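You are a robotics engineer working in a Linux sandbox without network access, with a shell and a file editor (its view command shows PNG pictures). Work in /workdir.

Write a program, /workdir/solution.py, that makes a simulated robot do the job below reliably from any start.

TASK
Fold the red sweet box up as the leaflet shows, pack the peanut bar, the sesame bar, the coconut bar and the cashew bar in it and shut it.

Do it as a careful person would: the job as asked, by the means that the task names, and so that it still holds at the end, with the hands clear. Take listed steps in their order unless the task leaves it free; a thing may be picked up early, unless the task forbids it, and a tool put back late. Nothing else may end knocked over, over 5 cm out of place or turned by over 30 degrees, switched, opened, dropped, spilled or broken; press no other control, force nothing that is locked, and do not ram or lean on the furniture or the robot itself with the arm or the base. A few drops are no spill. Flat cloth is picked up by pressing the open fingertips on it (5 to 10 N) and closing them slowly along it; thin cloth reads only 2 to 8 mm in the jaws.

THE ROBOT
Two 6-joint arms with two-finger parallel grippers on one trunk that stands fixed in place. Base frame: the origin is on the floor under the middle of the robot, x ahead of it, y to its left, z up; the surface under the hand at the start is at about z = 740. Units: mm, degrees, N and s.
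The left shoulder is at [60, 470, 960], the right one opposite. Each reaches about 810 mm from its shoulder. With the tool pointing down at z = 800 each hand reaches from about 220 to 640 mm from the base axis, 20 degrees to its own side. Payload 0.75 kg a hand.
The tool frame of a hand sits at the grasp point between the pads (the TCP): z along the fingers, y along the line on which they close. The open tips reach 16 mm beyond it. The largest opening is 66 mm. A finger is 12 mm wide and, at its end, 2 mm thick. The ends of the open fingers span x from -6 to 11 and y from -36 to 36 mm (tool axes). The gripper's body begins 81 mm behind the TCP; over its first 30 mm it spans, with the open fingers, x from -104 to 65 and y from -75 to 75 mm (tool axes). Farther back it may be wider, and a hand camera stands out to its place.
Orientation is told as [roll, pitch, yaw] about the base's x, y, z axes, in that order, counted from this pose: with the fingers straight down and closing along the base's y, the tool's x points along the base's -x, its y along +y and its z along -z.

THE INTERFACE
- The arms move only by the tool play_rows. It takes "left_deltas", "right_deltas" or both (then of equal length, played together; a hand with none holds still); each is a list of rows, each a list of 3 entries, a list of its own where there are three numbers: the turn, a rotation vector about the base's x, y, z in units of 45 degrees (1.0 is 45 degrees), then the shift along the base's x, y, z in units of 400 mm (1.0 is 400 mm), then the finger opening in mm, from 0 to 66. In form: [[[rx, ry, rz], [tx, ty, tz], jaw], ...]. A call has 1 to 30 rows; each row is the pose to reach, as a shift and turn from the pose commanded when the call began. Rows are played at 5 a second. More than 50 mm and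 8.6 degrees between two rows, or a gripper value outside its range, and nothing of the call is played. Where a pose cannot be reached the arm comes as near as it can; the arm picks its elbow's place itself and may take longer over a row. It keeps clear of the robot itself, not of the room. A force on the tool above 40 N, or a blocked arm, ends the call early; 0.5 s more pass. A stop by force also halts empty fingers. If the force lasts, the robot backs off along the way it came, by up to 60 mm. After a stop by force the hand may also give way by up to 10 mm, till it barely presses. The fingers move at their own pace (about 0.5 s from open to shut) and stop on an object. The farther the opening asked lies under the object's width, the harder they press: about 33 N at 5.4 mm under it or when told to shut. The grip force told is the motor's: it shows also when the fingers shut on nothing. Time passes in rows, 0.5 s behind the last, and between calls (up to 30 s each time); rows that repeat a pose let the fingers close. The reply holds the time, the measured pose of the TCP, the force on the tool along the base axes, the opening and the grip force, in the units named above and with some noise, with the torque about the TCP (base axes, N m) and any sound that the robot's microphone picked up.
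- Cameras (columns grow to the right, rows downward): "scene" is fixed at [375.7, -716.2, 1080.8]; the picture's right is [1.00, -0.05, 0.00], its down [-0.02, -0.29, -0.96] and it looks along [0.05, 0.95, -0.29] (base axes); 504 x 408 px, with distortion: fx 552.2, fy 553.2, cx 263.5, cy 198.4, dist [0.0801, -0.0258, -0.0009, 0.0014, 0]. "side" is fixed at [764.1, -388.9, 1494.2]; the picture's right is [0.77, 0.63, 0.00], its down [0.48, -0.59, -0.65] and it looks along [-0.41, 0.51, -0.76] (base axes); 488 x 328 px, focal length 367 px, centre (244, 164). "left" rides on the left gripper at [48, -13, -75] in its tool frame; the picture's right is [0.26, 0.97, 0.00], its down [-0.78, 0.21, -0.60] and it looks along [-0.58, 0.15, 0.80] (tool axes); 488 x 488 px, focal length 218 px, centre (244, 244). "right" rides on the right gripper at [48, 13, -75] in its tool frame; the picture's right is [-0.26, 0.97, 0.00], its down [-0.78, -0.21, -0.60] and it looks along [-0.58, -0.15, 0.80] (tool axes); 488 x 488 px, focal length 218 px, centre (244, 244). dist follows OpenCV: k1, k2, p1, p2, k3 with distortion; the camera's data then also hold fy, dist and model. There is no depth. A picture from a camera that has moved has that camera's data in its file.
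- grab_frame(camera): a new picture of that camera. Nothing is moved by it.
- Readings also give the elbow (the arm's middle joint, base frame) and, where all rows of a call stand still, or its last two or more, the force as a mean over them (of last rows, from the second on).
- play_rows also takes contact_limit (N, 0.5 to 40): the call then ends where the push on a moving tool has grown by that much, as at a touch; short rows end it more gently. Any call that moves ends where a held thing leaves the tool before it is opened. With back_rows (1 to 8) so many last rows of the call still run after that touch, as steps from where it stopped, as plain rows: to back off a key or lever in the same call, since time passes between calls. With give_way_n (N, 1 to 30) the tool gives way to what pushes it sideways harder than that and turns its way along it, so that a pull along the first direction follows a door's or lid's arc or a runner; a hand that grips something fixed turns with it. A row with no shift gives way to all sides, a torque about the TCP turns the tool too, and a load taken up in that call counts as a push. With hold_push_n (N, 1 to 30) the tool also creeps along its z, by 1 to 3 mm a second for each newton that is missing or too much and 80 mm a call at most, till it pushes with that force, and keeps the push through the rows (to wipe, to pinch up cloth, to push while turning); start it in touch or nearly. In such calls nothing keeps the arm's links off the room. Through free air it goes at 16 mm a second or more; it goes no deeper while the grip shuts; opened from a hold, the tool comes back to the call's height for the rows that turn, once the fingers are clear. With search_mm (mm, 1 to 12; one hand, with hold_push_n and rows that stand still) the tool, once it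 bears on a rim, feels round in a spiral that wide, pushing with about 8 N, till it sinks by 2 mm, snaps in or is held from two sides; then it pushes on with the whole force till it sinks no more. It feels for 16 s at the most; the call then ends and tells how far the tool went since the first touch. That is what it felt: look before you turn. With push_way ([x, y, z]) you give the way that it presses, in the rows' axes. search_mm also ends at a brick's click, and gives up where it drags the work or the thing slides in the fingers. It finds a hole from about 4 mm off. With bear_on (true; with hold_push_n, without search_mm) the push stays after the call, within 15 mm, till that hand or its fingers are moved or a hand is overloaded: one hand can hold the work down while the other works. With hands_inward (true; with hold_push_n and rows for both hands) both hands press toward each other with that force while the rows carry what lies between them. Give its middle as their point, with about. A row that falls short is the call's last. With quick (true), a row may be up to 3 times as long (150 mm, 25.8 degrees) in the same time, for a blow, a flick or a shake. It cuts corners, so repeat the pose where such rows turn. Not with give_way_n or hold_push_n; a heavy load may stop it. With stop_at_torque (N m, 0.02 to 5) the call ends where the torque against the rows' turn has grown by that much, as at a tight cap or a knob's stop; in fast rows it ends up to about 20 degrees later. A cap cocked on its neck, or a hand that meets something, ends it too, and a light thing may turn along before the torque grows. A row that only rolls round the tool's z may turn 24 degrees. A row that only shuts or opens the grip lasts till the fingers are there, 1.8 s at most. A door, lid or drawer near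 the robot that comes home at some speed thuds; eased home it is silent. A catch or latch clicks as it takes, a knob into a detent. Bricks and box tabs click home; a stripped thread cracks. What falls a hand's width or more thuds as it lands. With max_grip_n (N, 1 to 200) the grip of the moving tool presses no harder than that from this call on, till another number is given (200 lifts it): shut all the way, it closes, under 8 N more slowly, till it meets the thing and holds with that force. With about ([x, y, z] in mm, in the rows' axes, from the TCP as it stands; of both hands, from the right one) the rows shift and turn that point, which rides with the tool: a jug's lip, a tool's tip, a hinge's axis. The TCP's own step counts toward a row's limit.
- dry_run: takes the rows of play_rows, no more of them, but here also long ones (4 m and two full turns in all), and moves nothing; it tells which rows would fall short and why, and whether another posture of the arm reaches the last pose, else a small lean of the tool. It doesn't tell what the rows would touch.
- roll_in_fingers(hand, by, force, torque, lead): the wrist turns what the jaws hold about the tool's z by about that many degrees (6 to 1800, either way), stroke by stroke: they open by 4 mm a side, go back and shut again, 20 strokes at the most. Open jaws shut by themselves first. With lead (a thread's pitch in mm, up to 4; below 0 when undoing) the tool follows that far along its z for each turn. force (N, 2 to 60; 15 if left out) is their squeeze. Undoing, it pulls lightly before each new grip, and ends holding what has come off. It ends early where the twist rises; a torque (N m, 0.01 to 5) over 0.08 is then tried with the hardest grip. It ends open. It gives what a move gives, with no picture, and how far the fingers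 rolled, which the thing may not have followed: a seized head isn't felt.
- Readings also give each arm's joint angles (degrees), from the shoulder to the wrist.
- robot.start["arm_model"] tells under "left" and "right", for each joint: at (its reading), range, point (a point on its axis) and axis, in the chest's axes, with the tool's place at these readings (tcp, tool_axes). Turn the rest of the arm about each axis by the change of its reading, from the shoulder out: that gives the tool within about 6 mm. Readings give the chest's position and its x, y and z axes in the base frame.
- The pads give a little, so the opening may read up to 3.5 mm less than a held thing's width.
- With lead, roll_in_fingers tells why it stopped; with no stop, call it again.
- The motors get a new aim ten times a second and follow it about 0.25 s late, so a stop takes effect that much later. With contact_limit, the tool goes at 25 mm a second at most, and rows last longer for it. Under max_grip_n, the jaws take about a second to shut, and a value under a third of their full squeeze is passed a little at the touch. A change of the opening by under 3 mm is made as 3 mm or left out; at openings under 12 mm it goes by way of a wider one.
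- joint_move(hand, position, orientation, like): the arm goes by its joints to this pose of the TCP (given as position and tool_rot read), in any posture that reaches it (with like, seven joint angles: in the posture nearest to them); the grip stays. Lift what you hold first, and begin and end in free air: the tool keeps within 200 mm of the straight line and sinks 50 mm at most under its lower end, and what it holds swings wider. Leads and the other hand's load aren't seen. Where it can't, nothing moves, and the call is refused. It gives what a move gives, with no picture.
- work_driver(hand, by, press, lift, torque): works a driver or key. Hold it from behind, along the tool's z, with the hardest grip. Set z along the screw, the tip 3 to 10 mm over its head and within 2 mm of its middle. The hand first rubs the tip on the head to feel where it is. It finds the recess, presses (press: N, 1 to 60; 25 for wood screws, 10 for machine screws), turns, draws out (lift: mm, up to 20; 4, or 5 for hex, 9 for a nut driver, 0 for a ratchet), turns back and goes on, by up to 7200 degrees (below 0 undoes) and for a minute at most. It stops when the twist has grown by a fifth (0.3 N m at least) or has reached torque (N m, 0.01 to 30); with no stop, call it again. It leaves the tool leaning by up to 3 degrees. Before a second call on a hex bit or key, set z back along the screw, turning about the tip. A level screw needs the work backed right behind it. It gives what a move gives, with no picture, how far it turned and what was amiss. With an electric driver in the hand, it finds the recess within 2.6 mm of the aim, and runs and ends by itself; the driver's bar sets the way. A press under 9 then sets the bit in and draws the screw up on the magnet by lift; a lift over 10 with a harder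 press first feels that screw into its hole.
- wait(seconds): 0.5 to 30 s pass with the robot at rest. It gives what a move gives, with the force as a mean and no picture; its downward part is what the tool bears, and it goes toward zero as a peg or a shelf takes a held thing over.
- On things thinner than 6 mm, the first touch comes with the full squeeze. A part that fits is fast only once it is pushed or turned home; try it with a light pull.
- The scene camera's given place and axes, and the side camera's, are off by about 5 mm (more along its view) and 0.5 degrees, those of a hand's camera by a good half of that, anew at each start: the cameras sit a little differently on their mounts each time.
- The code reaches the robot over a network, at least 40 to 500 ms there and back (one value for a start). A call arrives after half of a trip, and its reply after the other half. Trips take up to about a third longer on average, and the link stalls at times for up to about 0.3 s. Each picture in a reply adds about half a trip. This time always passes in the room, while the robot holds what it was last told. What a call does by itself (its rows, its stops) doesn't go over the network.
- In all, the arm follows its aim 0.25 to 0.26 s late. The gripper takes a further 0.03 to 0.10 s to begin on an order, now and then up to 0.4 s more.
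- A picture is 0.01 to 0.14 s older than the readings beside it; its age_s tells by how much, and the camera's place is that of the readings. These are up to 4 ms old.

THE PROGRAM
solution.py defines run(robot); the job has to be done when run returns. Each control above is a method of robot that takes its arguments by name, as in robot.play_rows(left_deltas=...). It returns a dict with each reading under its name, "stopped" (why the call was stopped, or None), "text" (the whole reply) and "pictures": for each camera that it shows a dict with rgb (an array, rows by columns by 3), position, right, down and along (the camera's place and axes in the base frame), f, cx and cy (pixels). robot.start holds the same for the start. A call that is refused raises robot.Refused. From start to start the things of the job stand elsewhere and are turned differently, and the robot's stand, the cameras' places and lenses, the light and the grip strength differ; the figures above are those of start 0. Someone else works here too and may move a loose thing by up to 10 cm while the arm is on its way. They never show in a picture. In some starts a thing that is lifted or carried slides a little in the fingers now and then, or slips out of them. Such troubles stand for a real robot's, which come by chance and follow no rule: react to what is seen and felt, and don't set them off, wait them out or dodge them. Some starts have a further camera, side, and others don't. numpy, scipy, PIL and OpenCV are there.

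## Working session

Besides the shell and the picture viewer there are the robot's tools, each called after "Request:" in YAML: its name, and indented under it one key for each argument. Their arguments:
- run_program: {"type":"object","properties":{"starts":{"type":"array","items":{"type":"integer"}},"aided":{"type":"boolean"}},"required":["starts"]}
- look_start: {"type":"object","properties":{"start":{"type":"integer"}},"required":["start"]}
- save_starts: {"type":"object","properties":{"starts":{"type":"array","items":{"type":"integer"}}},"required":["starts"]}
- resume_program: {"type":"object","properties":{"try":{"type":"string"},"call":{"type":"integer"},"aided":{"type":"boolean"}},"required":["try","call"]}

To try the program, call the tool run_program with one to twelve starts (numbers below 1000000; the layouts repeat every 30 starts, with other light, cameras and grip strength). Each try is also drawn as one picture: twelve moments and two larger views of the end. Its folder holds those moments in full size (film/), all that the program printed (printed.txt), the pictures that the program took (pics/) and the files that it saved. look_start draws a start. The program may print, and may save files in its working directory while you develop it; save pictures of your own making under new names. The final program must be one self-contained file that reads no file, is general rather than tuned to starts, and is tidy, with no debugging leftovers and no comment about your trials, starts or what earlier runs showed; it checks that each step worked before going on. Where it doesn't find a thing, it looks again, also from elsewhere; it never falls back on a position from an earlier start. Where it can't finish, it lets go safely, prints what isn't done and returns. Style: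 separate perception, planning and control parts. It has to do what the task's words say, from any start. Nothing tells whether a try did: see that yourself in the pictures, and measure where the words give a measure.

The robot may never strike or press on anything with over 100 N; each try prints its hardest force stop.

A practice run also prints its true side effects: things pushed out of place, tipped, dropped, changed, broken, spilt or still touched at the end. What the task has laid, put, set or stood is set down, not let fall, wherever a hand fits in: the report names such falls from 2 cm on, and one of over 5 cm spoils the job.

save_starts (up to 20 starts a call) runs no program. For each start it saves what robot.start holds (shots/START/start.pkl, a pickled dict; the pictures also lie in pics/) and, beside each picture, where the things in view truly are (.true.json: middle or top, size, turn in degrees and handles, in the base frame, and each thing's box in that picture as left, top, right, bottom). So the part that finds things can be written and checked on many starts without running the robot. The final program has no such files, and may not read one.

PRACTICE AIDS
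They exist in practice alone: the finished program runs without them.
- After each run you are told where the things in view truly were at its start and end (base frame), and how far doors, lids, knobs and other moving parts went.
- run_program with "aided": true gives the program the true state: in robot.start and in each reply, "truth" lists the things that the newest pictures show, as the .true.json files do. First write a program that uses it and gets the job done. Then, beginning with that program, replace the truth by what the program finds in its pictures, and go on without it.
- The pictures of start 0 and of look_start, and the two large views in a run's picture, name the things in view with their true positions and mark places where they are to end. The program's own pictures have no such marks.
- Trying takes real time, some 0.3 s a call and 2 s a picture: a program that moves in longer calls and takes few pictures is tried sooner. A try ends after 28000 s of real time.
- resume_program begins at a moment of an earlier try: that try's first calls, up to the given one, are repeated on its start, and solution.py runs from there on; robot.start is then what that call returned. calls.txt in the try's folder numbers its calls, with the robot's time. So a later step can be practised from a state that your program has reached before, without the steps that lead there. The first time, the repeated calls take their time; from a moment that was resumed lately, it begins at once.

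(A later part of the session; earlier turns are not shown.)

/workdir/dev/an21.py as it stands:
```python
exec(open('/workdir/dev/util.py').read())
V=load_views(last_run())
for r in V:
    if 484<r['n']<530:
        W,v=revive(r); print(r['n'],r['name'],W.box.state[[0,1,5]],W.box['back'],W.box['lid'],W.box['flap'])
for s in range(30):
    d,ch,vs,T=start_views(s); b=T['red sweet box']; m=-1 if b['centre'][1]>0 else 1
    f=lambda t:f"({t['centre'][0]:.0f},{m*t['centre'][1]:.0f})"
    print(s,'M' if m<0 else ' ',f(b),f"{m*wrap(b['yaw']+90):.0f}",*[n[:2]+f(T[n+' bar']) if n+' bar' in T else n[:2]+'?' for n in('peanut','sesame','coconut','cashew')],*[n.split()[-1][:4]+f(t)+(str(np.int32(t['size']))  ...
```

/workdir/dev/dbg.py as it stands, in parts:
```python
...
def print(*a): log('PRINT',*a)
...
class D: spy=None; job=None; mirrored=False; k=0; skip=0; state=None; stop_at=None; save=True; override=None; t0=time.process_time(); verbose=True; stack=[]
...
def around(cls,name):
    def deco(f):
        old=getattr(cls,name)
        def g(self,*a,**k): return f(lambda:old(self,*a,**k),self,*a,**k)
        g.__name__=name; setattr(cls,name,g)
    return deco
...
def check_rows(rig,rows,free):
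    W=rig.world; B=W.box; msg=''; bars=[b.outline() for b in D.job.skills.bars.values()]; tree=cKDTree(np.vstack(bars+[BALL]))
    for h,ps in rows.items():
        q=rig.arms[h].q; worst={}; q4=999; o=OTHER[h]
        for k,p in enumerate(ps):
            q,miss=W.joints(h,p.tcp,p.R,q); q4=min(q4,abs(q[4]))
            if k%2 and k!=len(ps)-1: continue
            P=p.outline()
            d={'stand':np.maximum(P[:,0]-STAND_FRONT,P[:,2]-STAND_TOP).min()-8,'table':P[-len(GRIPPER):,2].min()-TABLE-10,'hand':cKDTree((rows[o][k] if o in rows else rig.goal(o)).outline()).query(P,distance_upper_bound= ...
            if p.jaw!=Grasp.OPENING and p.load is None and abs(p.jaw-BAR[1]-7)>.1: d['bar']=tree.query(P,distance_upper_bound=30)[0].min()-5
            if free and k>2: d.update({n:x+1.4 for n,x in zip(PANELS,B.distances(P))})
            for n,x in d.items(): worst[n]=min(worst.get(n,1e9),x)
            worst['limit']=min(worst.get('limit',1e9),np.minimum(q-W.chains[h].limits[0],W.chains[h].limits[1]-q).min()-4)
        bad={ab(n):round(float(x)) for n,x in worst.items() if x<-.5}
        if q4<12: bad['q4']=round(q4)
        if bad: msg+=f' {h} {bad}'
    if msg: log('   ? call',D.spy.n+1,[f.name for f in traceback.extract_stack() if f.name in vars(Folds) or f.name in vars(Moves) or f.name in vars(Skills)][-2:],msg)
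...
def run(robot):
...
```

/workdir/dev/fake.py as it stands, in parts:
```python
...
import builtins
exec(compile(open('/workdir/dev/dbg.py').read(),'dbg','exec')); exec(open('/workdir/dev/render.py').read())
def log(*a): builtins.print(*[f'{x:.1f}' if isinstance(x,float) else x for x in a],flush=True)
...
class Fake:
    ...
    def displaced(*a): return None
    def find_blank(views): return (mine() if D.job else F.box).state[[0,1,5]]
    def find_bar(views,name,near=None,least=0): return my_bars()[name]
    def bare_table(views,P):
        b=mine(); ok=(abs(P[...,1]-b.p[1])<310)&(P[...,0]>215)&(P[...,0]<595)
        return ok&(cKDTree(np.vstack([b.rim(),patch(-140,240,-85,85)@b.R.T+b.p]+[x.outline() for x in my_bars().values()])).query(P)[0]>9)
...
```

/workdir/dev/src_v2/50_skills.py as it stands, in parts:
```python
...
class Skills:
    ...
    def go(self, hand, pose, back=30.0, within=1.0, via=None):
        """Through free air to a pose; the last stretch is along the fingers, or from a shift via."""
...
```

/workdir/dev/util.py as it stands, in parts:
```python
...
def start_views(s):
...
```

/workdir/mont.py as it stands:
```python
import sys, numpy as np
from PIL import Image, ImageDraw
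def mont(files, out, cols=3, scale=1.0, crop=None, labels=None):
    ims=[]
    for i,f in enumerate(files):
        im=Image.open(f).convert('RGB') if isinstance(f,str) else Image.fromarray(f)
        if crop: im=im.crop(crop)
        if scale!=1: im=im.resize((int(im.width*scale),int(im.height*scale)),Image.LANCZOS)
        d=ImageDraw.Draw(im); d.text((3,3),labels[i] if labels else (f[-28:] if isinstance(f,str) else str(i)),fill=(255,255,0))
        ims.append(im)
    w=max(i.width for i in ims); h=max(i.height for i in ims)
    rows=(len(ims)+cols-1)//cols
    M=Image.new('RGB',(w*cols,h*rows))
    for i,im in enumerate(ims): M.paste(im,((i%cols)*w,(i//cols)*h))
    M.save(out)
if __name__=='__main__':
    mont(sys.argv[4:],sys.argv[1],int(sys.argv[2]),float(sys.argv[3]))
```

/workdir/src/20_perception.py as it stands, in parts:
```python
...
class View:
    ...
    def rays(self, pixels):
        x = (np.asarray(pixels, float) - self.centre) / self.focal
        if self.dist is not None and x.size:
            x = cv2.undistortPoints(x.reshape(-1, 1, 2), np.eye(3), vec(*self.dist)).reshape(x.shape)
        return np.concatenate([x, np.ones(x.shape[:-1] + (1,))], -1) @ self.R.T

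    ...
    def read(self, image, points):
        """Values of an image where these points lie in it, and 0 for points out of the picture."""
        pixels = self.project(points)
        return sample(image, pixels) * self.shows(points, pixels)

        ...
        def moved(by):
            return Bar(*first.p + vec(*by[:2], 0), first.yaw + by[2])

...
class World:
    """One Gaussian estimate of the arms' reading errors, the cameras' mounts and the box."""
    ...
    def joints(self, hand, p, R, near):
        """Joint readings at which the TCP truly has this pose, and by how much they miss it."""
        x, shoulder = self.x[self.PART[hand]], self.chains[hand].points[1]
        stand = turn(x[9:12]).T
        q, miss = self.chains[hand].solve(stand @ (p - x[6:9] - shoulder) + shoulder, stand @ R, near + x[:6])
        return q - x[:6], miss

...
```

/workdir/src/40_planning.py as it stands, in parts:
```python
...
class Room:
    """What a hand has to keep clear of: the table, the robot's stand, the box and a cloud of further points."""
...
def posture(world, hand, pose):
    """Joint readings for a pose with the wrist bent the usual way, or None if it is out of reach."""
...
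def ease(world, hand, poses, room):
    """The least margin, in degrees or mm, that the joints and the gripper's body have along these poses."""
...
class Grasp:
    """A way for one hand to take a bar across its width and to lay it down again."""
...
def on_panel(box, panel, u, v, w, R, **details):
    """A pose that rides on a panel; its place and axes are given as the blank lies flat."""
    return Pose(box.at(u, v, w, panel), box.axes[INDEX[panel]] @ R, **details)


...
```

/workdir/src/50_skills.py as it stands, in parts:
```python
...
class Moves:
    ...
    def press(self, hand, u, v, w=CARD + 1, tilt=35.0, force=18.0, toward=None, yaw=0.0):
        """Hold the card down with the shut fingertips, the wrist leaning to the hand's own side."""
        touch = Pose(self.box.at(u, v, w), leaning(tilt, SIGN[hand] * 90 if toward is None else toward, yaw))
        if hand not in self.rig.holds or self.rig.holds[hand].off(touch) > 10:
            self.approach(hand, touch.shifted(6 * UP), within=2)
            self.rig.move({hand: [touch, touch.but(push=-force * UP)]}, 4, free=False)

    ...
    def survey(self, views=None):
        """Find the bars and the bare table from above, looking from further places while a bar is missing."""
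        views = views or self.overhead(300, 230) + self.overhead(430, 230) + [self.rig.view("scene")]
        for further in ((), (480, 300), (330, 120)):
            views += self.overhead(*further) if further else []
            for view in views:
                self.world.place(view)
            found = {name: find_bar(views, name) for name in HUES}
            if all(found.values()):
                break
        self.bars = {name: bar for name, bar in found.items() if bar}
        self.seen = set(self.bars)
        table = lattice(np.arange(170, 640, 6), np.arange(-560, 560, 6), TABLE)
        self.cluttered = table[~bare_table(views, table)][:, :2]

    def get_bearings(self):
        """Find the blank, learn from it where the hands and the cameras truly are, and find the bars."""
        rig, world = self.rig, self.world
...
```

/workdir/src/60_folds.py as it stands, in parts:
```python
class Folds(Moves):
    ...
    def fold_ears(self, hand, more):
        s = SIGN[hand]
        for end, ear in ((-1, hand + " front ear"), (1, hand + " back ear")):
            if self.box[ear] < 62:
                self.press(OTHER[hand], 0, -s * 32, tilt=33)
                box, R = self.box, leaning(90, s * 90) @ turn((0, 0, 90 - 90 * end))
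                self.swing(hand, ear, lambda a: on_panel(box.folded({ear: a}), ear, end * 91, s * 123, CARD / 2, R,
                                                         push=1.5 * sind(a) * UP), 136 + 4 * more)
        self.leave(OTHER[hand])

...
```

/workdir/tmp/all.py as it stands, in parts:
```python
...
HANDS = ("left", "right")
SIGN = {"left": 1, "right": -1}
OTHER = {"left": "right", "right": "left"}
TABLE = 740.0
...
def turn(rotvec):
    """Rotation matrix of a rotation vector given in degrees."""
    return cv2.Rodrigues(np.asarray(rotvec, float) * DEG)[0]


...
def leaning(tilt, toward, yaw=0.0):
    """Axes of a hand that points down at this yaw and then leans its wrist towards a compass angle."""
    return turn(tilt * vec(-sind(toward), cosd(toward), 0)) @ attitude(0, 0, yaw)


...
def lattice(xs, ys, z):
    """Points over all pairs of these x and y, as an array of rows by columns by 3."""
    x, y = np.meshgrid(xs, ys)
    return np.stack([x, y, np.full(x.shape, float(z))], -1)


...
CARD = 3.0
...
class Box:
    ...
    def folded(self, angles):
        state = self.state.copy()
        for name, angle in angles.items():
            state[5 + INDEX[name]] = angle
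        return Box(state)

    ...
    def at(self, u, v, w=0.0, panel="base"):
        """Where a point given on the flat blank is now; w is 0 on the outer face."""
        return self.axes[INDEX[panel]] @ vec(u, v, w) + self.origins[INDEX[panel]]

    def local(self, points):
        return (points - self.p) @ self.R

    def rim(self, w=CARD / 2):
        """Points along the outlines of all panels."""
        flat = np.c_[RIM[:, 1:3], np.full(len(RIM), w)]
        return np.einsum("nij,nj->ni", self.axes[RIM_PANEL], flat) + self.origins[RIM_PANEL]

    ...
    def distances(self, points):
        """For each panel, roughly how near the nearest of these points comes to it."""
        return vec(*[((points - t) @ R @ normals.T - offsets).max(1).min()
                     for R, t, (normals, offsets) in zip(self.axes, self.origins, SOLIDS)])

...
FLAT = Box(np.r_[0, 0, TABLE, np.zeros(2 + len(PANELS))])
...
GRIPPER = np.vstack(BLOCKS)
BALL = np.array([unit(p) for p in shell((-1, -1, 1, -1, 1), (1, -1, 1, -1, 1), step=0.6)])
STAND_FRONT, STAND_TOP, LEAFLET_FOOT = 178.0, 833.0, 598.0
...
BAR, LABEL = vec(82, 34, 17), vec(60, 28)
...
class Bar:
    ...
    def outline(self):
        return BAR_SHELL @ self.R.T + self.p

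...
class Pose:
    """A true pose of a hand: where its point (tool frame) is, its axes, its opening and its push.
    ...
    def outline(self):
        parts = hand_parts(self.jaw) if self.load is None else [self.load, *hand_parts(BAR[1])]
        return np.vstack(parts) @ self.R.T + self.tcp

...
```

```bash
cd /workdir && sed -i 's/return (mine() if D.job else F.box).state\[\[0,1,5\]\]/return tuple((mine() if D.job else F.box).state[[0,1,5]])/' dev/fake.py && time python3 dev/fake.py 2 2>&1 | cut -c1-200 | head -150
```

```text
######## start 2
mirrored False
25 survey {'pean': (338, 253, 740, -105), 'sesa': (489, 209, 740, 85), 'coco': (281, -263, 740, 62), 'cash': (376, -287, 740, 52)}
  errors [0. 0. 0. 0. 0. 0.] [0. 0. 0. 0. 0. 0.]
=== 1 break_edges  n=25 t=41 cpu=1
25 >> park peanut bar
   ? call 30 ['park', 'move_bar']  left {'bar': -4}
   ? call 36 ['lay_down', 'follow']  left {'stand': -1}
   ? call 37 ['move_bar', 'lay_down']  left {'stand': -1}
   laid peanut bar [247. 240. 740.] -90 in box [-134.5  258.7    0. ]
44 >> park sesame bar
   ? call 49 ['park', 'move_bar']  left {'bar': -4}
   laid sesame bar [547. 216. 740.] 90 in box [165.8 239.9   0. ]
61 >> park coconut bar
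   ? call 66 ['park', 'move_bar']  right {'bar': -4}
   laid coconut bar [ 511. -276.  740.] 0 in box [ 138.4 -252.6    0. ]
78 >> park cashew bar
PRINT Trouble in park: there is no room to put the cashew bar aside
87 survey {'pean': (247, 240, 740, -90), 'sesa': (546, 216, 740, 90), 'coco': (510, -276, 740, 0), 'cash': (376, -287, 740, 52)}
94 >> park cashew bar
   ? call 99 ['park', 'move_bar']  right {'bar': -4}
   laid cashew bar [ 271. -300.  740.] 0 in box [-101.1 -280.8    0. ]
111 >> drag [338.  19.   0.]
128 >> break_edges 0
=== 2 raise_side right n=147 t=244 cpu=8
147 >> raise_side right 0
=== 3 raise_side left n=165 t=286 cpu=9
165 >> raise_side left 0
=== 4 fold_ears left n=183 t=329 cpu=10
183 >> fold_ears left 0
   ? call 192 ['swing', 'follow']  left {'hand': -9}
   ? call 195 ['swing', 'follow']  left {'hand': -9}
   ? call 199 ['swing', 'follow']  left {'hand': -10}
   ? call 202 ['swing', 'follow']  left {'hand': -10}
=== 5 fold_ears right n=211 t=416 cpu=11
211 >> fold_ears right 0
   ? call 220 ['swing', 'follow']  right {'hand': -9}
   ? call 223 ['swing', 'follow']  right {'hand': -9}
   ? call 227 ['swing', 'follow']  right {'hand': -10}
   ? call 230 ['swing', 'follow']  right {'hand': -10}
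=== 6 tip_base  n=239 t=502 cpu=12
239 >> carry [398.  19. -83.]
252 >> tip_base 0
=== 7 crease_inner_wall  n=271 t=574 cpu=14
271 >> crease_inner_wall 0
   ? call 279 ['crease_inner_wall', 'follow']  left {'limit': -1}
   ? call 281 ['crease_inner_wall', 'follow']  left {'limit': -1}
=== 8 raise_front  n=288 t=620 cpu=14
288 >> raise_front 0
=== 9 lock_front  n=307 t=658 cpu=15
307 >> lock_front 0
=== 10 raise_back  n=355 t=744 cpu=16
355 >> raise_back 0
=== 11 fold_wing left n=375 t=793 cpu=17
375 >> fold_wing left 0
=== 12 double_wing left n=385 t=826 cpu=18
385 >> double_wing left 0
=== 13 fold_wing right n=397 t=855 cpu=18
397 >> fold_wing right 0
=== 14 double_wing right n=407 t=887 cpu=19
407 >> double_wing right 0
=== 15 fold_flap  n=419 t=917 cpu=19
419 >> fold_flap 0
   ? call 428 ['swing', 'follow']  right {'limit': -4}
=== 16 pack n=439 t=966 cpu=20
439 >> move_bar peanut bar
   ? call 444 ['move_bar']  left {'bar': -4}
   laid peanut bar [461.3  25.2 740.9] -83 in box [ 1.6 63.6  0.9]
456 >> move_bar sesame bar
   ? call 461 ['move_bar']  left {'bar': -4}
   laid sesame bar [336.6   9.9 743. ] 97 in box [  1.6 -62.    3. ]
473 >> move_bar coconut bar
   ? call 478 ['move_bar']  right {'bar': -3}
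   laid coconut bar [419.  20. 743.] 97 in box [ 1.6 21.   3. ]
491 >> move_bar cashew bar
   ? call 496 ['move_bar']  right {'bar': -4}
   laid cashew bar [377.3  14.8 743. ] -83 in box [  1.6 -21.    3. ]
=== 17 shut_lid  n=508 t=1089 cpu=27
508 >> shut_lid 0
PRINT The box is folded, packed and shut.
END n=546 t=1162 cpu=28
rows 3293 pictures 201
real	0m29.226s
user	0m28.832s
sys	0m0.113s
```

```bash
cd /workdir && cat > dev/p1.py <<'EOF'
exec(open('/workdir/dev/util.py').read())
import itertools
d,ch,_,_=start_views(2); W=World(ch); print(ch['left'].limits,ch['right'].limits)
for hand in HANDS:
  s=SIGN[hand]
  for end,ear in ((-1,hand+' front ear'),(1,hand+' back ear')):
    for flip in (0,1):
        R=leaning(90,s*90)@turn((0,0,90-90*end+180*flip)); es=[]
        for y in (-85,-30,35):
            box=FLAT.moved(338,y,0).folded({'left side':87,'right side':87}); room=Room(box,BALL)
            P=[on_panel(box.folded({ear:a}),ear,end*91,s*123,CARD/2,R) for a in np.linspace(-20,144,10)]
            es.append(ease(W,hand,P,room))
        cloud=cKDTree(np.vstack([p.outline() for p in P]))
        best=[]
        for u,v,tilt,yaw in itertools.product((-30,0,30),(32,50,65),(25,33,38),(0,90,-90)):
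            h=Pose(box.at(u,-s*v,CARD+1),leaning(tilt,-s*90,yaw)); O=h.outline()
            b2=box.folded({OTHER[hand]+' front ear':80,OTHER[hand]+' back ear':80}) 
            best.append((round(cloud.query(O)[0].min()),round(min(b2.distances(O)[1:].min(),box.distances(O)[1:].min())),round(O[-len(GRIPPER):,2].min()-TABLE),u,v,tilt,yaw))
        best.sort(key=lambda b:-min(b[0]-8,b[1]+8,b[2]))
        print(ear,'flip',flip,np.round(es),best[:3],[b for b in best if b[3:]==(0,32,33,0)])
EOF
python3 dev/p1.py
```

```text
[[-175. -104.    2. -175. -105. -175.]
 [ 175.   70.  178.  175.  126.  175.]] [[-175. -104.    2. -175. -105. -175.]
 [ 175.   70.  178.  175.  126.  175.]]
left front ear flip 0 [20. 20. 20.] [(24, 4, 41, 30, 32, 33, -90), (17, 5, 41, 0, 32, 33, -90), (17, 1, 61, 0, 50, 25, -90)] [(7, 9, 41, 0, 32, 33, 0)]
left front ear flip 1 [-1743. -1514. -1186.] [(27, 12, 61, 0, 32, 25, -90), (26, 12, 44, 0, 32, 33, 90), (36, 9, 41, 0, 32, 33, 0)] [(36, 9, 41, 0, 32, 33, 0)]
left back ear flip 0 [ 6. 18. 27.] [(24, 4, 41, -30, 32, 33, -90), (19, 5, 31, -30, 32, 38, 0), (24, 1, 61, -30, 50, 25, -90)] [(4, 9, 41, 0, 32, 33, 0)]
left back ear flip 1 [-5652. -5888. -6219.] [(27, 12, 61, 0, 32, 25, -90), (26, 12, 44, 0, 32, 33, 90), (28, 9, 56, -30, 32, 25, 0)] [(33, 9, 41, 0, 32, 33, 0)]
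right front ear flip 0 [20. 20. 20.] [(24, 4, 41, 30, 32, 33, 90), (17, 5, 41, 0, 32, 33, 90), (17, 1, 61, 0, 50, 25, 90)] [(7, 9, 41, 0, 32, 33, 0)]
right front ear flip 1 [ -877. -1215. -1537.] [(27, 12, 61, 0, 32, 25, 90), (26, 12, 44, 0, 32, 33, -90), (36, 9, 41, 0, 32, 33, 0)] [(36, 9, 41, 0, 32, 33, 0)]
right back ear flip 0 [33. 27. 17.] [(24, 4, 41, -30, 32, 33, 90), (19, 5, 31, -30, 32, 38, 0), (24, 1, 61, -30, 50, 25, 90)] [(4, 9, 41, 0, 32, 33, 0)]
right back ear flip 1 [-6520. -6189. -5863.] [(27, 12, 61, 0, 32, 25, 90), (26, 12, 44, 0, 32, 33, -90), (28, 9, 56, -30, 32, 25, 0)] [(33, 9, 41, 0, 32, 33, 0)]
```

```bash
cd /workdir && cat > dev/p1.py <<'EOF'
exec(open('/workdir/dev/util.py').read())
import itertools
d,ch,_,_=start_views(2); W=World(ch)
hand='left'; s=1
for end,ear in ((-1,hand+' front ear'),(1,hand+' back ear')):
        R=leaning(90,s*90)@turn((0,0,90-90*end))
        box=FLAT.moved(338,0,0).folded({'left side':87,'right side':87})
        P=[on_panel(box.folded({ear:a}),ear,end*91,s*123,CARD/2,R) for a in np.linspace(-20,144,14)]
        cloud=cKDTree(np.vstack([p.outline() for p in P])); best=[]
        for u,v,tilt,yaw,tw in itertools.product((0,15,30,40),(20,26,32),(29,33,37),(0,-45,45,-90,-135),(0,20)):
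            h=Pose(box.at(-end*u,-s*v,CARD+1),leaning(tilt,-s*(90+end*tw),yaw)); O=h.outline()
            b2=box.folded({OTHER[hand]+' front ear':80,OTHER[hand]+' back ear':80}) 
            best.append((round(cloud.query(O)[0].min()),round(min(b2.distances(O)[1:].min(),box.distances(O)[1:].min())),round(O[-len(GRIPPER):,2].min()-TABLE),u,v,tilt,yaw,tw))
        best.sort(key=lambda b:-min(b[0]-8,b[1]+8,b[2]))
        print(ear,best[:8])
EOF
python3 dev/p1.py
```

```text
left front ear [(22, 6, 39, 15, 32, 33, -90, 20), (21, 5, 29, 15, 20, 37, -90, 20), (22, 5, 30, 15, 26, 37, -90, 0), (25, 5, 29, 15, 26, 37, -90, 20), (22, 5, 30, 30, 20, 37, -90, 0), (20, 5, 30, 0, 26, 37, -90, 0), (27, 4, 30, 30, 26, 37, -90, 0), (24, 4, 41, 30, 32, 33, -90, 0)]
left back ear [(22, 6, 39, 15, 32, 33, -90, 20), (21, 5, 29, 15, 20, 37, -90, 20), (22, 5, 30, 15, 26, 37, -90, 0), (22, 5, 30, 30, 20, 37, -90, 0), (20, 5, 30, 0, 26, 37, -90, 0), (25, 4, 29, 15, 26, 37, -90, 20), (27, 4, 30, 30, 26, 37, -90, 0), (24, 4, 41, 30, 32, 33, -90, 0)]
```

```bash
cd /workdir && python3 - <<'EOF'
import re
def sub(f,a,b):
    s=open(f).read(); assert s.count(a)==1,(f,a,s.count(a)); open(f,'w').write(s.replace(a,b))
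sub('src/60_folds.py','self.press(OTHER[hand], 0, -s * 32, tilt=33)','self.press(OTHER[hand], -end * 25, -s * 24, yaw=-s * 90)')
sub('src/50_skills.py','''        table = lattice(np.arange(170, 640, 6), np.arange(-560, 560, 6), TABLE)
        self.cluttered = table[~bare_table(views, table)][:, :2]
''','''        table = lattice(np.arange(170, 640, 6), np.arange(-560, 560, 6), TABLE)
        cluttered = table[~bare_table(views, table)]
        known = cKDTree(np.vstack([self.box.rim(), *(bar.outline() for bar in self.bars.values())]))
        self.cluttered = cluttered[known.query(cluttered)[0] > 16, :2]
''')
sub('dev/dbg.py',"if p.jaw!=Grasp.OPENING and p.load is None and abs(p.jaw-BAR[1]-7)>.1:","if p.jaw!=Grasp.OPENING and p.load is None and abs(p.jaw-BAR[1]-7)>.1 and not any(f.name=='move_bar' for f in traceback.extract_stack(limit=7)):")
sub('dev/dbg.py',"worst['limit']=min(worst.get('limit',1e9),np.minimum(q-W.chains[h].limits[0],W.chains[h].limits[1]-q).min()-4)","m=np.minimum(q-W.chains[h].limits[0],W.chains[h].limits[1]-q); j=f'limit{m.argmin()}'; worst[j]=min(worst.get(j,1e9),m.min()-4)")
EOF
cat > dev/ed.py <<'EOF'
def sub(f,a,b):
    f='/workdir/'+f; s=open(f).read(); assert s.count(a)==1,(f,a,s.count(a)); open(f,'w').write(s.replace(a,b))
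EOF
export OMP_NUM_THREADS=1 OPENBLAS_NUM_THREADS=1
(python3 dev/fake.py $(seq -s, 0 14) > tmp/f1.txt 2>&1 &  python3 dev/fake.py $(seq -s, 15 29) > tmp/f2.txt 2>&1; wait)
cat > dev/fsum.py <<'EOF'
import re,sys,collections
t=''.join(open(f).read() for f in sys.argv[1:]); W=collections.defaultdict(list)
for part in t.split('######## start ')[1:]:
    n=part.split()[0]; st=''
    for l in part.split('\n'):
        if '>>' in l: st=l.split('>> ')[1].split()[0]
        m=re.match(r"\s+\? call \d+ (\[.*?\])(.*)",l)
        if m:
            for h,d in re.findall(r"(left|right) (\{.*?\})",m[2]):
                for k,v in eval(d).items(): W[(st,eval(m[1])[-1],h,k)].append((v,n))
    print(n,'parks',part.count('>> park'),'drags',part.count('>> drag'),'carry',part.count('>> carry'),re.findall(r'END.*',part),[l[6:90] for l in part.split('\n') if l.startswith('PRINT') and 'folded, packed' not in l][:3],part.count('Traceback')*'TRACEBACK')
for k,v in sorted(W.items()): print(k,len({n for _,n in v}),'starts; worst',sorted(set(v))[:3])
EOF
python3 dev/fsum.py tmp/f1.txt tmp/f2.txt
```

```text
0 parks 2 drags 1 carry 1 ['END n=353 t=748 cpu=15'] ['Trouble in crease_inner_wall: the left hand cannot reach [385.  36. 752.]', 'Trouble in crease_inner_wall: the left hand cannot reach [385.  36. 752.]', 'Trouble in crease_inner_wall: the left hand cannot reach [385.  36. 752.]'] 
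1 parks 4 drags 1 carry 1 ['END n=387 t=804 cpu=17'] ['Trouble in crease_inner_wall: the left hand cannot reach [385.  53. 752.]', 'Trouble in crease_inner_wall: the left hand cannot reach [385.  53. 752.]', 'Trouble in crease_inner_wall: the left hand cannot reach [385.  53. 752.]'] 
2 parks 4 drags 1 carry 1 ['END n=541 t=1164 cpu=26'] [] 
3 parks 3 drags 1 carry 1 ['END n=370 t=776 cpu=16'] ['Trouble in crease_inner_wall: the left hand cannot reach [385.  60. 752.]', 'Trouble in crease_inner_wall: the left hand cannot reach [385.  60. 752.]', 'Trouble in crease_inner_wall: the left hand cannot reach [385.  60. 752.]'] 
4 parks 2 drags 1 carry 1 ['END n=354 t=757 cpu=16'] ['Trouble in crease_inner_wall: the left hand cannot reach [385. 112. 752.]', 'Trouble in crease_inner_wall: the left hand cannot reach [385. 112. 752.]', 'Trouble in crease_inner_wall: the left hand cannot reach [385. 112. 752.]'] 
5 parks 4 drags 1 carry 1 ['END n=624 t=1230 cpu=40'] ['Trouble in move_bar: no hand can take the peanut bar', 'Trouble in move_bar: no hand can take the peanut bar', 'Trouble in move_bar: no hand can take the peanut bar'] 
6 parks 4 drags 1 carry 1 ['END n=387 t=806 cpu=18'] ['Trouble in crease_inner_wall: the left hand cannot reach [385.  56. 752.]', 'Trouble in crease_inner_wall: the left hand cannot reach [385.  56. 752.]', 'Trouble in crease_inner_wall: the left hand cannot reach [385.  56. 752.]'] 
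7 parks 3 drags 1 carry 1 ['END n=370 t=770 cpu=15'] ['Trouble in crease_inner_wall: the left hand cannot reach [385.  26. 753.]', 'Trouble in crease_inner_wall: the left hand cannot reach [385.  26. 753.]', 'Trouble in crease_inner_wall: the left hand cannot reach [385.  26. 753.]'] 
8 parks 4 drags 2 carry 1 ['END n=404 t=833 cpu=19'] ['Trouble in crease_inner_wall: the left hand cannot reach [385.  59. 752.]', 'Trouble in crease_inner_wall: the left hand cannot reach [385.  59. 752.]', 'Trouble in crease_inner_wall: the left hand cannot reach [385.  59. 752.]'] 
9 parks 14 drags 0 carry 0 ['END n=252 t=380 cpu=14'] ['Trouble in park: there is no room to put the coconut bar aside', 'Trouble in park: there is no room to put the coconut bar aside', 'Trouble in park: there is no room to put the coconut bar aside'] 
10 parks 2 drags 3 carry 1 ['END n=388 t=811 cpu=17'] ['Trouble in crease_inner_wall: the left hand cannot reach [385.  92. 752.]', 'Trouble in crease_inner_wall: the left hand cannot reach [385.  92. 752.]', 'Trouble in crease_inner_wall: the left hand cannot reach [385.  92. 752.]'] 
11 parks 2 drags 1 carry 1 ['END n=354 t=756 cpu=16'] ['Trouble in crease_inner_wall: the left hand cannot reach [385.  88. 752.]', 'Trouble in crease_inner_wall: the left hand cannot reach [385.  88. 752.]', 'Trouble in crease_inner_wall: the left hand cannot reach [385.  88. 752.]'] 
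12 parks 3 drags 1 carry 1 ['END n=370 t=776 cpu=17'] ['Trouble in crease_inner_wall: the left hand cannot reach [385.  93. 752.]', 'Trouble in crease_inner_wall: the left hand cannot reach [385.  93. 752.]', 'Trouble in crease_inner_wall: the left hand cannot reach [385.  93. 752.]'] 
13 parks 4 drags 1 carry 1 ['END n=624 t=1232 cpu=39'] ['Trouble in move_bar: no hand can take the peanut bar', 'Trouble in move_bar: no hand can take the peanut bar', 'Trouble in move_bar: no hand can take the peanut bar'] 
14 parks 4 drags 1 carry 1 ['END n=387 t=799 cpu=16'] ['Trouble in crease_inner_wall: the left hand cannot reach [385. 111. 752.]', 'Trouble in crease_inner_wall: the left hand cannot reach [385. 111. 752.]', 'Trouble in crease_inner_wall: the left hand cannot reach [385. 111. 752.]'] 
15 parks 2 drags 1 carry 1 ['END n=353 t=745 cpu=14'] ['Trouble in crease_inner_wall: the left hand cannot reach [385.  71. 752.]', 'Trouble in crease_inner_wall: the left hand cannot reach [385.  71. 752.]', 'Trouble in crease_inner_wall: the left hand cannot reach [385.  71. 752.]'] 
16 parks 3 drags 1 carry 1 ['END n=370 t=769 cpu=17'] ['Trouble in crease_inner_wall: the left hand cannot reach [385.  29. 753.]', 'Trouble in crease_inner_wall: the left hand cannot reach [385.  29. 753.]', 'Trouble in crease_inner_wall: the left hand cannot reach [385.  29. 753.]'] 
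17 parks 4 drags 1 carry 1 ['END n=389 t=811 cpu=17'] ['Trouble in crease_inner_wall: the left hand cannot reach [385.  60. 752.]', 'Trouble in crease_inner_wall: the left hand cannot reach [385.  60. 752.]', 'Trouble in crease_inner_wall: the left hand cannot reach [385.  60. 752.]'] 
18 parks 3 drags 1 carry 1 ['END n=370 t=775 cpu=16'] ['Trouble in crease_inner_wall: the left hand cannot reach [385.  73. 752.]', 'Trouble in crease_inner_wall: the left hand cannot reach [385.  73. 752.]', 'Trouble in crease_inner_wall: the left hand cannot reach [385.  73. 752.]'] 
19 parks 3 drags 1 carry 1 ['END n=370 t=774 cpu=16'] ['Trouble in crease_inner_wall: the left hand cannot reach [385.  52. 752.]', 'Trouble in crease_inner_wall: the left hand cannot reach [385.  52. 752.]', 'Trouble in crease_inner_wall: the left hand cannot reach [385.  52. 752.]'] 
20 parks 4 drags 1 carry 1 ['END n=387 t=799 cpu=17'] ['Trouble in crease_inner_wall: the left hand cannot reach [385.  78. 752.]', 'Trouble in crease_inner_wall: the left hand cannot reach [385.  78. 752.]', 'Trouble in crease_inner_wall: the left hand cannot reach [385.  78. 752.]'] 
21 parks 3 drags 1 carry 1 ['END n=370 t=775 cpu=16'] ['Trouble in crease_inner_wall: the left hand cannot reach [385.  25. 753.]', 'Trouble in crease_inner_wall: the left hand cannot reach [385.  25. 753.]', 'Trouble in crease_inner_wall: the left hand cannot reach [385.  25. 753.]'] 
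22 parks 3 drags 1 carry 1 ['END n=370 t=773 cpu=17'] ['Trouble in crease_inner_wall: the left hand cannot reach [385.  84. 752.]', 'Trouble in crease_inner_wall: the left hand cannot reach [385.  84. 752.]', 'Trouble in crease_inner_wall: the left hand cannot reach [385.  84. 752.]'] 
23 parks 3 drags 1 carry 1 ['END n=524 t=1117 cpu=22'] ['Trouble in fold_flap: the right hand cannot reach [ 388. -134.  857.]', 'Trouble in fold_flap: the right hand cannot reach [ 388. -134.  857.]', 'Trouble in fold_flap: the right hand cannot reach [ 388. -134.  857.]'] 
24 parks 14 drags 0 carry 0 ['END n=252 t=377 cpu=18'] ['Trouble in park: there is no room to put the cashew bar aside', 'Trouble in park: there is no room to put the cashew bar aside', 'Trouble in park: there is no room to put the cashew bar aside'] 
25 parks 3 drags 1 carry 1 ['END n=370 t=772 cpu=16'] ['Trouble in crease_inner_wall: the left hand cannot reach [385.  99. 752.]', 'Trouble in crease_inner_wall: the left hand cannot reach [385.  99. 752.]', 'Trouble in crease_inner_wall: the left hand cannot reach [385.  99. 752.]'] 
26 parks 3 drags 1 carry 1 ['END n=370 t=775 cpu=16'] ['Trouble in crease_inner_wall: the left hand cannot reach [385.  91. 752.]', 'Trouble in crease_inner_wall: the left hand cannot reach [385.  91. 752.]', 'Trouble in crease_inner_wall: the left hand cannot reach [385.  91. 752.]'] 
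27 parks 3 drags 1 carry 1 ['END n=524 t=1114 cpu=21'] ['Trouble in fold_flap: the right hand cannot reach [ 388. -138.  856.]', 'Trouble in fold_flap: the right hand cannot reach [ 388. -138.  856.]', 'Trouble in fold_flap: the right hand cannot reach [ 388. -138.  856.]'] 
28 parks 4 drags 1 carry 1 ['END n=387 t=803 cpu=16'] ['Trouble in crease_inner_wall: the left hand cannot reach [385.  26. 753.]', 'Trouble in crease_inner_wall: the left hand cannot reach [385.  26. 753.]', 'Trouble in crease_inner_wall: the left hand cannot reach [385.  26. 753.]'] 
29 parks 2 drags 1 carry 1 ['END n=507 t=1090 cpu=20'] ['Trouble in fold_flap: the right hand cannot reach [ 388. -134.  857.]', 'Trouble in fold_flap: the right hand cannot reach [ 388. -134.  857.]', 'Trouble in fold_flap: the right hand cannot reach [ 388. -134.  857.]'] 
('crease_inner_wall', 'follow', 'left', 'limit1') 25 starts; worst [(-4, '0'), (-4, '1'), (-4, '10')]
('fold_flap', 'follow', 'right', 'limit1') 3 starts; worst [(-4, '23'), (-4, '27'), (-4, '29')]
('fold_flap', 'follow', 'right', 'limit4') 4 starts; worst [(-4, '2'), (-4, '27'), (-2, '5')]
('park', 'follow', 'left', 'stand') 18 starts; worst [(-3, '4'), (-1, '0'), (-1, '1')]
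('park', 'lay_down', 'left', 'stand') 18 starts; worst [(-3, '4'), (-2, '4'), (-1, '0')]
('park', 'move_bar', 'right', 'leaflet') 1 starts; worst [(-23, '10')]
('park', 'travel', 'right', 'leaflet') 1 starts; worst [(-16, '10')]
```

```bash
cd /workdir && python3 dev/an21.py | cut -c1-170; rm -f tmp/*.png; python3 - <<'EOF'
exec(open('/workdir/dev/util.py').read())
ims=[];labs=[]
for s in range(30):
    d,ch,vs,T=start_views(s); y=T['red sweet box']['centre'][1]
    if abs(y)>118:
        print(s,y,[(n,np.int32(t.get('centre',t.get('top',[0]))).tolist(),t.get('size')) for n,t in T.items() if 'box' not in n and 'bar' not in n])
        if 'side' in d['pictures'] and len(ims)<4: ims.append(d['pictures']['side']['rgb']); labs.append(str(s))
mont(ims,'/workdir/tmp/a.png',2,labels=labs)
EOF
```

```text
486 right [402.18   0.82 -81.82] 43.0 9.0 56.0
487 side [402.18   0.82 -81.82] 43.0 9.0 56.0
488 scene [402.18   0.82 -81.82] 43.0 9.0 56.0
490 right [399.     5.73 -82.23] 40.68681383174989 5.676568057174339 63.14153153775797
491 side [399.     5.73 -82.23] 40.68681383174989 5.676568057174339 63.14153153775797
492 scene [399.     5.73 -82.23] 40.68681383174989 5.676568057174339 63.14153153775797
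493 scene [398.04   6.38 -81.99] 40.575529497810905 4.919885458503391 62.958810836823275
504 scene [398.04   6.38 -81.99] 40.575529497810905 4.919885458503391 62.958810836823275
505 scene [398.04   6.38 -81.99] 40.575529497810905 4.919885458503391 62.958810836823275
519 scene [398.04   6.38 -81.99] 40.575529497810905 4.919885458503391 62.958810836823275
520 scene [398.04   6.38 -81.99] 40.575529497810905 4.919885458503391 62.958810836823275
0 M (389,-110) -20 pe(467,-295) se(582,-400) co(348,155) ca(483,179) ['si']
1 M (365,-93) 11 pe(340,-356) se(462,-325) co(343,159) ca(431,179) ['si']
2   (380,-21) -1 pe(338,253) se(489,209) co(281,-263) ca(376,-287) ['si']
3 M (359,-85) 2 pe(429,-305) se(528,-328) co(351,112) ca(455,186) ['si']
4 M (355,-31) -38 pe(275,-224) se(330,-362) co(242,190) ca(519,247) ['si']
5 M (342,-26) 28 pe(287,-240) se(533,-224) co(378,285) ca(479,199) ['si']
6 M (346,-89) 28 pe(360,-399) se(237,-364) co(307,167) ca(420,109) ['si']
7 M (363,-121) 19 pe(457,-369) se(279,-307) co(277,192) ca(454,88) ['si']
8 M (413,-86) 67 pe(277,-374) se(458,-350) co(417,222) ca(270,119) ['si']
9 M (366,-148) 37 pe(487,-382) se(329,-418) co(301,80) ca(527,116) ['si']
10   (439,-52) 114 pe(255,286) se(358,290) co(302,-238) ca(592,-231) ['si']
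11 M (350,-56) 22 pe(228,-425) se(326,-358) co(252,176) ca(499,181) ['si']
12 M (353,-50) 16 pe(467,-269) se(563,-250) co(259,171) ca(601,224) ['si']
13 M (322,-28) 29 pe(273,-272) se(438,-254) co(405,243) ca(490,216) ['si']
14   (292,-32) 8 pe(351,216) se(505,207) co(395,-333) ca(296,-227) ['si']
15 M (316,-74) -12 pe(336,-349) se(290,-230) co(233,205) ca(518,223) ['si']
16 M (354,-118) 27 pe(350,-354) se(484,-291) co(344,213) ca(346,130) ['si']
17   (400,-85) 24 pe(541,119) se(338,170) co(338,-301) ca(452,-342) ['si']
18 M (378,-71) 15 pe(356,-250) se(327,-336) co(567,181) ca(423,250) ['si']
19 M (346,-94) 13 pe(307,-366) se(524,-387) co(266,166) ca(385,153) ['si']
20   (349,-66) -1 pe(324,150) se(482,143) co(248,-299) ca(486,-267) ['si']
21 M (370,-122) 6 pe(362,-367) se(544,-317) co(533,137) ca(328,146) ['si']
22   (367,-60) 16 pe(573,139) se(425,207) co(319,-379) ca(394,-279) ['si']
23 M (305,-6) 31 pe(573,-299) se(274,-286) co(321,261) ca(513,170) ['si']
24 M (308,-132) 34 pe(291,-320) se(498,-399) co(528,86) ca(359,91) ['si']
25 M (351,-44) 16 pe(271,-308) se(324,-227) co(281,261) ca(391,201) ['si']
26 M (320,-53) 17 pe(361,-262) se(473,-351) co(241,235) ca(370,224) ['si']
27   (351,-10) 7 pe(474,266) se(295,314) co(263,-213) ca(411,-240) ['si']
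28 M (345,-121) -5 pe(269,-333) se(532,-318) co(284,104) ca(482,112) ['si']
29 M (348,-6) 7 pe(595,-330) se(360,-319) co(364,196) ca(492,260) ['si']
7 121.0 [('white dumpling', [320, 512, 759], [34.0, 33.0, 31.0])]
9 148.0 [('white dumpling', [270, 562, 759], [34.0, 33.0, 31.0]), ('yellow dumpling', [443, 563, 759], [34.0, 33.0, 31.0])]
21 122.0 [('yellow dumpling', [494, 570, 759], [34.0, 33.0, 31.0]), ('white dumpling', [320, 512, 759], [34.0, 33.0, 31.0])]
24 132.0 []
28 121.0 []
```

View /workdir/tmp/a.png

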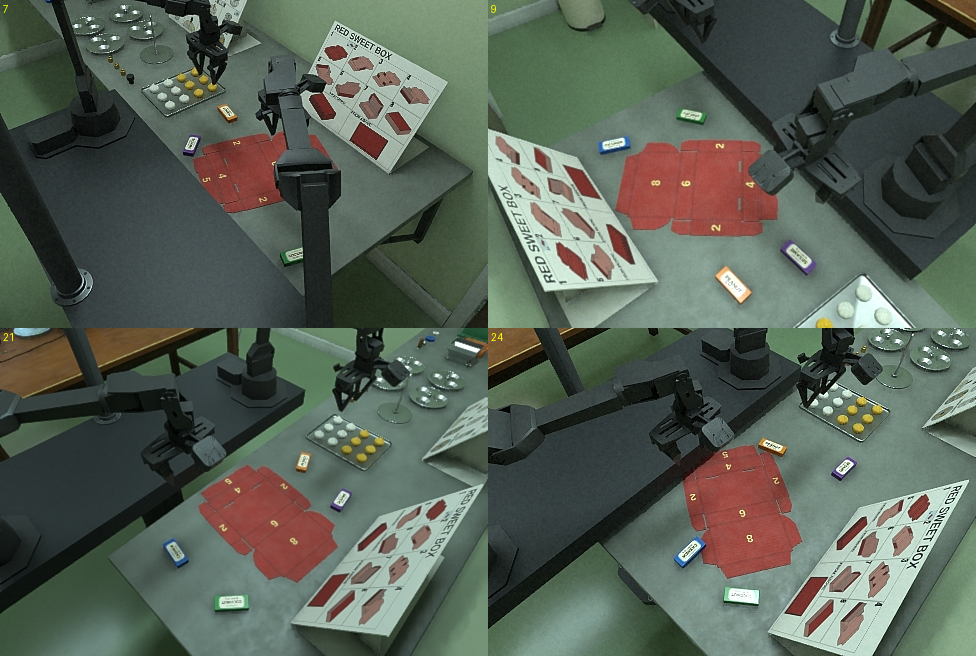

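```bash
cd /workdir && python3 - <<'EOF'
exec(open('/workdir/dev/util.py').read())
for s,pxs in ((7,[(470,174),(270,297),(160,125),(226,98)]),(9,[(219,70),(30,138),(376,274)]),(21,[(110,218),(240,322),(307,105),(368,140)]),(24,[(104,214),(220,320),(312,72),(372,113)])):
    d,ch,vs,T=start_views(s); v=[v for v in vs if v.name=='side'][0]; r=v.rays(pxs); P=v.eye+r*((TABLE-v.eye[2])/r[:,2:]); print(s,np.int32(P[:,0]),np.int32(P[:,1]-T['red sweet box']['centre'][1]))
EOF
cat > dev/p2.py <<'EOF'
"""record each action's poses in the box frame at a good place, then map joint margins over places"""
import sys; sys.argv=['','']; src=open('/workdir/dev/fake.py').read().split('for n in map(int')[0]; exec(src)
REC=[]; cur=['']
@around(Job,'attempt')
def _(go,job,action,*a): cur[0]=action.__name__+''.join(' '+x for x in a if isinstance(x,str) and x in HANDS); return go()
@around(Rig,'_play')
def _(go,rig,rows,free,options):
    B=rig.world.box
    if not free:
        for h,ps in rows.items(): REC.append((cur[0],h,[(B.local(p.tcp),B.R.T@p.R) for p in ps[::3]+ps[-1:]]))
    return go()
log=lambda *a:None
D.k=0; F=Fake(2); run(F); pickle.dump(REC,open('/workdir/tmp/rec.pkl','wb'))
EOF
python3 dev/p2.py; cat > dev/p3.py <<'EOF'
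exec(open('/workdir/dev/util.py').read())
REC=pickle.load(open('/workdir/tmp/rec.pkl','rb')); d,ch,_,_=start_views(2); W=World(ch)
def margin(name,x,y,yaw):
    B=FLAT.moved(x,y,yaw); worst=(99,'')
    for n,h,ps in REC:
        if n!=name: continue
        P=[Pose(B.at(*p),B.R@R,point=np.zeros(3)) for p,R in ps]; q=posture(W,h,P[0])
        if q is None: return (-99,h[0]+'x')
        lo,hi=ch[h].limits
        for p in P:
            q,miss=W.joints(h,p.tcp,p.R,q); m=np.minimum(q-lo,hi-q); O=p.outline()
            worst=min(worst,(max(-99,m.min()-miss),h[0]+str(m.argmin())),(q[4]-10,h[0]+'w'),(np.maximum(O[:,0]-STAND_FRONT,O[:,2]-STAND_TOP).min(),h[0]+'S'))
    return worst
names=list(dict.fromkeys(n for n,_,_ in REC)); ys=(-90,-60,-30,0,25,50,80); print(ys)
for n in names:
    if n in('park','drag','carry','move_bar'): continue
    first=names.index(n)<names.index('carry')
    for x,yaw in ((338,0),) if first else ((398,-83),(370,-83),(345,-83),(370,-65)):
        print(f'{n:20s}',x,yaw,' '.join('%4.0f%-2s'%margin(n,x,y,yaw) for y in ys),flush=True)
EOF
python3 dev/p3.py
```

```text
7 [881 159 254 513] [-391 -348  348  338]
9 [142 725 225] [-369 -453  386]
21 [185 624 283 536] [-384 -324  370  368]
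24 [146 548 220 475] [-364 -341  445  418]
(-90, -60, -30, 0, 25, 50, 80)
break_edges          338 0   12l1   18l1   23l1   28r1   24r1   20r1   14r1
raise_side right     338 0   18l1   21lw   18lw   17lw   16lw   15lw   15lw
raise_side left      338 0   15rw   15rw   15rw   17rw   18rw   20rw   19r1
fold_ears left       338 0    4l1   13l1   13rw   12rw   12rw   12rw   14rw
fold_ears right      338 0   14lw   13lw   12lw   12lw   13lw   13lw    8r1
tip_base             398 -83   16rw   18rw   20lw   19r1   12r1  -99rx  -99rx
tip_base             370 -83   13rw   15rw   16rS   16rS   15r1    6r1  -99rx
tip_base             345 -83    4rS    4rS    4rS    4rS    4rS    4rS  -99rx
tip_base             370 -65    1lw    0lw    1lw    3lw    5lw    7lw   10lw
crease_inner_wall    398 -83  -99lx  -99lx  -99lx  -99lx    4l1   10l1   15l1
crease_inner_wall    370 -83  -99lx  -99lx  -99lx    3l1    9l1   13l1   15lw
crease_inner_wall    345 -83  -99lx  -99lx  -99lx    7l1   11lw   11lw   12lw
crease_inner_wall    370 -65  -99lx  -99lx  -99lx  -99lx   -2lw   -1lw    1lw
raise_front          398 -83   15lw   16lw   17lw   19lw   20lw   17r1   13r1
raise_front          370 -83   13lw   14lw   15lw   17lw   18lw   20lw   16r1
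raise_front          345 -83   11lw   12lw   13lw   15lw   16rw   17rw   19r1
raise_front          370 -65  -99lx  -99lx   -0lw    3lw    6lw    8lw   10r1
lock_front           398 -83  -99lx    1l1   11l1   17l1   19r1   13r1    2r1
lock_front           370 -83  -99lx    9l1   13rS   13rS   13rS   13rS    6r1
lock_front           345 -83    1rS    1rS    1rS    1rS    1rS    1rS    1rS
lock_front           370 -65  -99lx  -99lx  -99lx    2lw    3lw    4lw    5lw
raise_back           398 -83  -99lx    4l1   11l1   15l1   19l1   21l1   -5r1
raise_back           370 -83    2l1   10l1   15l1   19l1   22l1   25l1   17r1
raise_back           345 -83    7l1   13l1   18l1   22l1   24lw   23lw   22lw
raise_back           370 -65    9l1   16l1   20l1   18lw   16lw   14lw   13lw
fold_wing left       398 -83   21r1   19r1   17r1   14r1   10r1    4r1  -99rx
fold_wing left       370 -83   27r1   25r1   23r1   21r1   18r1   15r1    9r1
fold_wing left       345 -83   31r1   30r1   28r1   26r1   23r1   21r1   16r1
fold_wing left       370 -65  -99rx  -99rx  -99rx  -99rx  -99rx  -99rx  -99rx
double_wing left     398 -83   33r1   31r1   30r1   27r1   25r1   23r1   19r1
double_wing left     370 -83   37r1   36r1   34r1   32r1   30r1   28r1   25r1
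double_wing left     345 -83   41r1   39r1   38r1   36r1   34r1   31r1   29r1
double_wing left     370 -65   22r1   19r1   16r1   12r1    8r1  -99rx  -99rx
fold_wing right      398 -83   21rw   18rw   16rw   14rw   12rw   11rw   10rw
fold_wing right      370 -83   19rw   16rw   13rw   11rw    9rw    8rw    7rw
fold_wing right      345 -83   17rw   13rw   11rw    8rw    7rw    6rw    4rw
fold_wing right      370 -65   37rw   35rw   33rw   31rw   30rw   29rw   28rw
double_wing right    398 -83   34rw   32rw   30rw   28rw   27rw   26rw   25rw
double_wing right    370 -83   32rw   30rw   27rw   26rw   24rw   23rw   22rw
double_wing right    345 -83   30rw   28rw   25rw   23rw   22rw   21rw   20rw
double_wing right    370 -65   48rw   47rw   45rw   44rw   44rw   42r1   39r1
fold_flap            398 -83   20lw   17r4   12r4    6r4  -12r1  -99rx  -99rx
fold_flap            370 -83   17lw   18r4   13r4    8r4    2r4  -99rx  -99rx
fold_flap            345 -83   15lw   17lw   14r4    9r4    3r4  -20r4  -99rx
fold_flap            370 -65    1lw    4lw    8lw   11lw    9r1    1r1  -99rx
shut_lid             398 -83   16lw   16lw   16lw   17lw   18lw   19lw   15r1
shut_lid             370 -83   13lw   13lw   14lw   14lw   15lw   17lw   19lw
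shut_lid             345 -83   11lw   11lw   11lw   12lw   14lw   15lw   17lw
shut_lid             370 -65  -99lx   -4lw   -3lw   -2lw   -0lw    2lw    4lw
```

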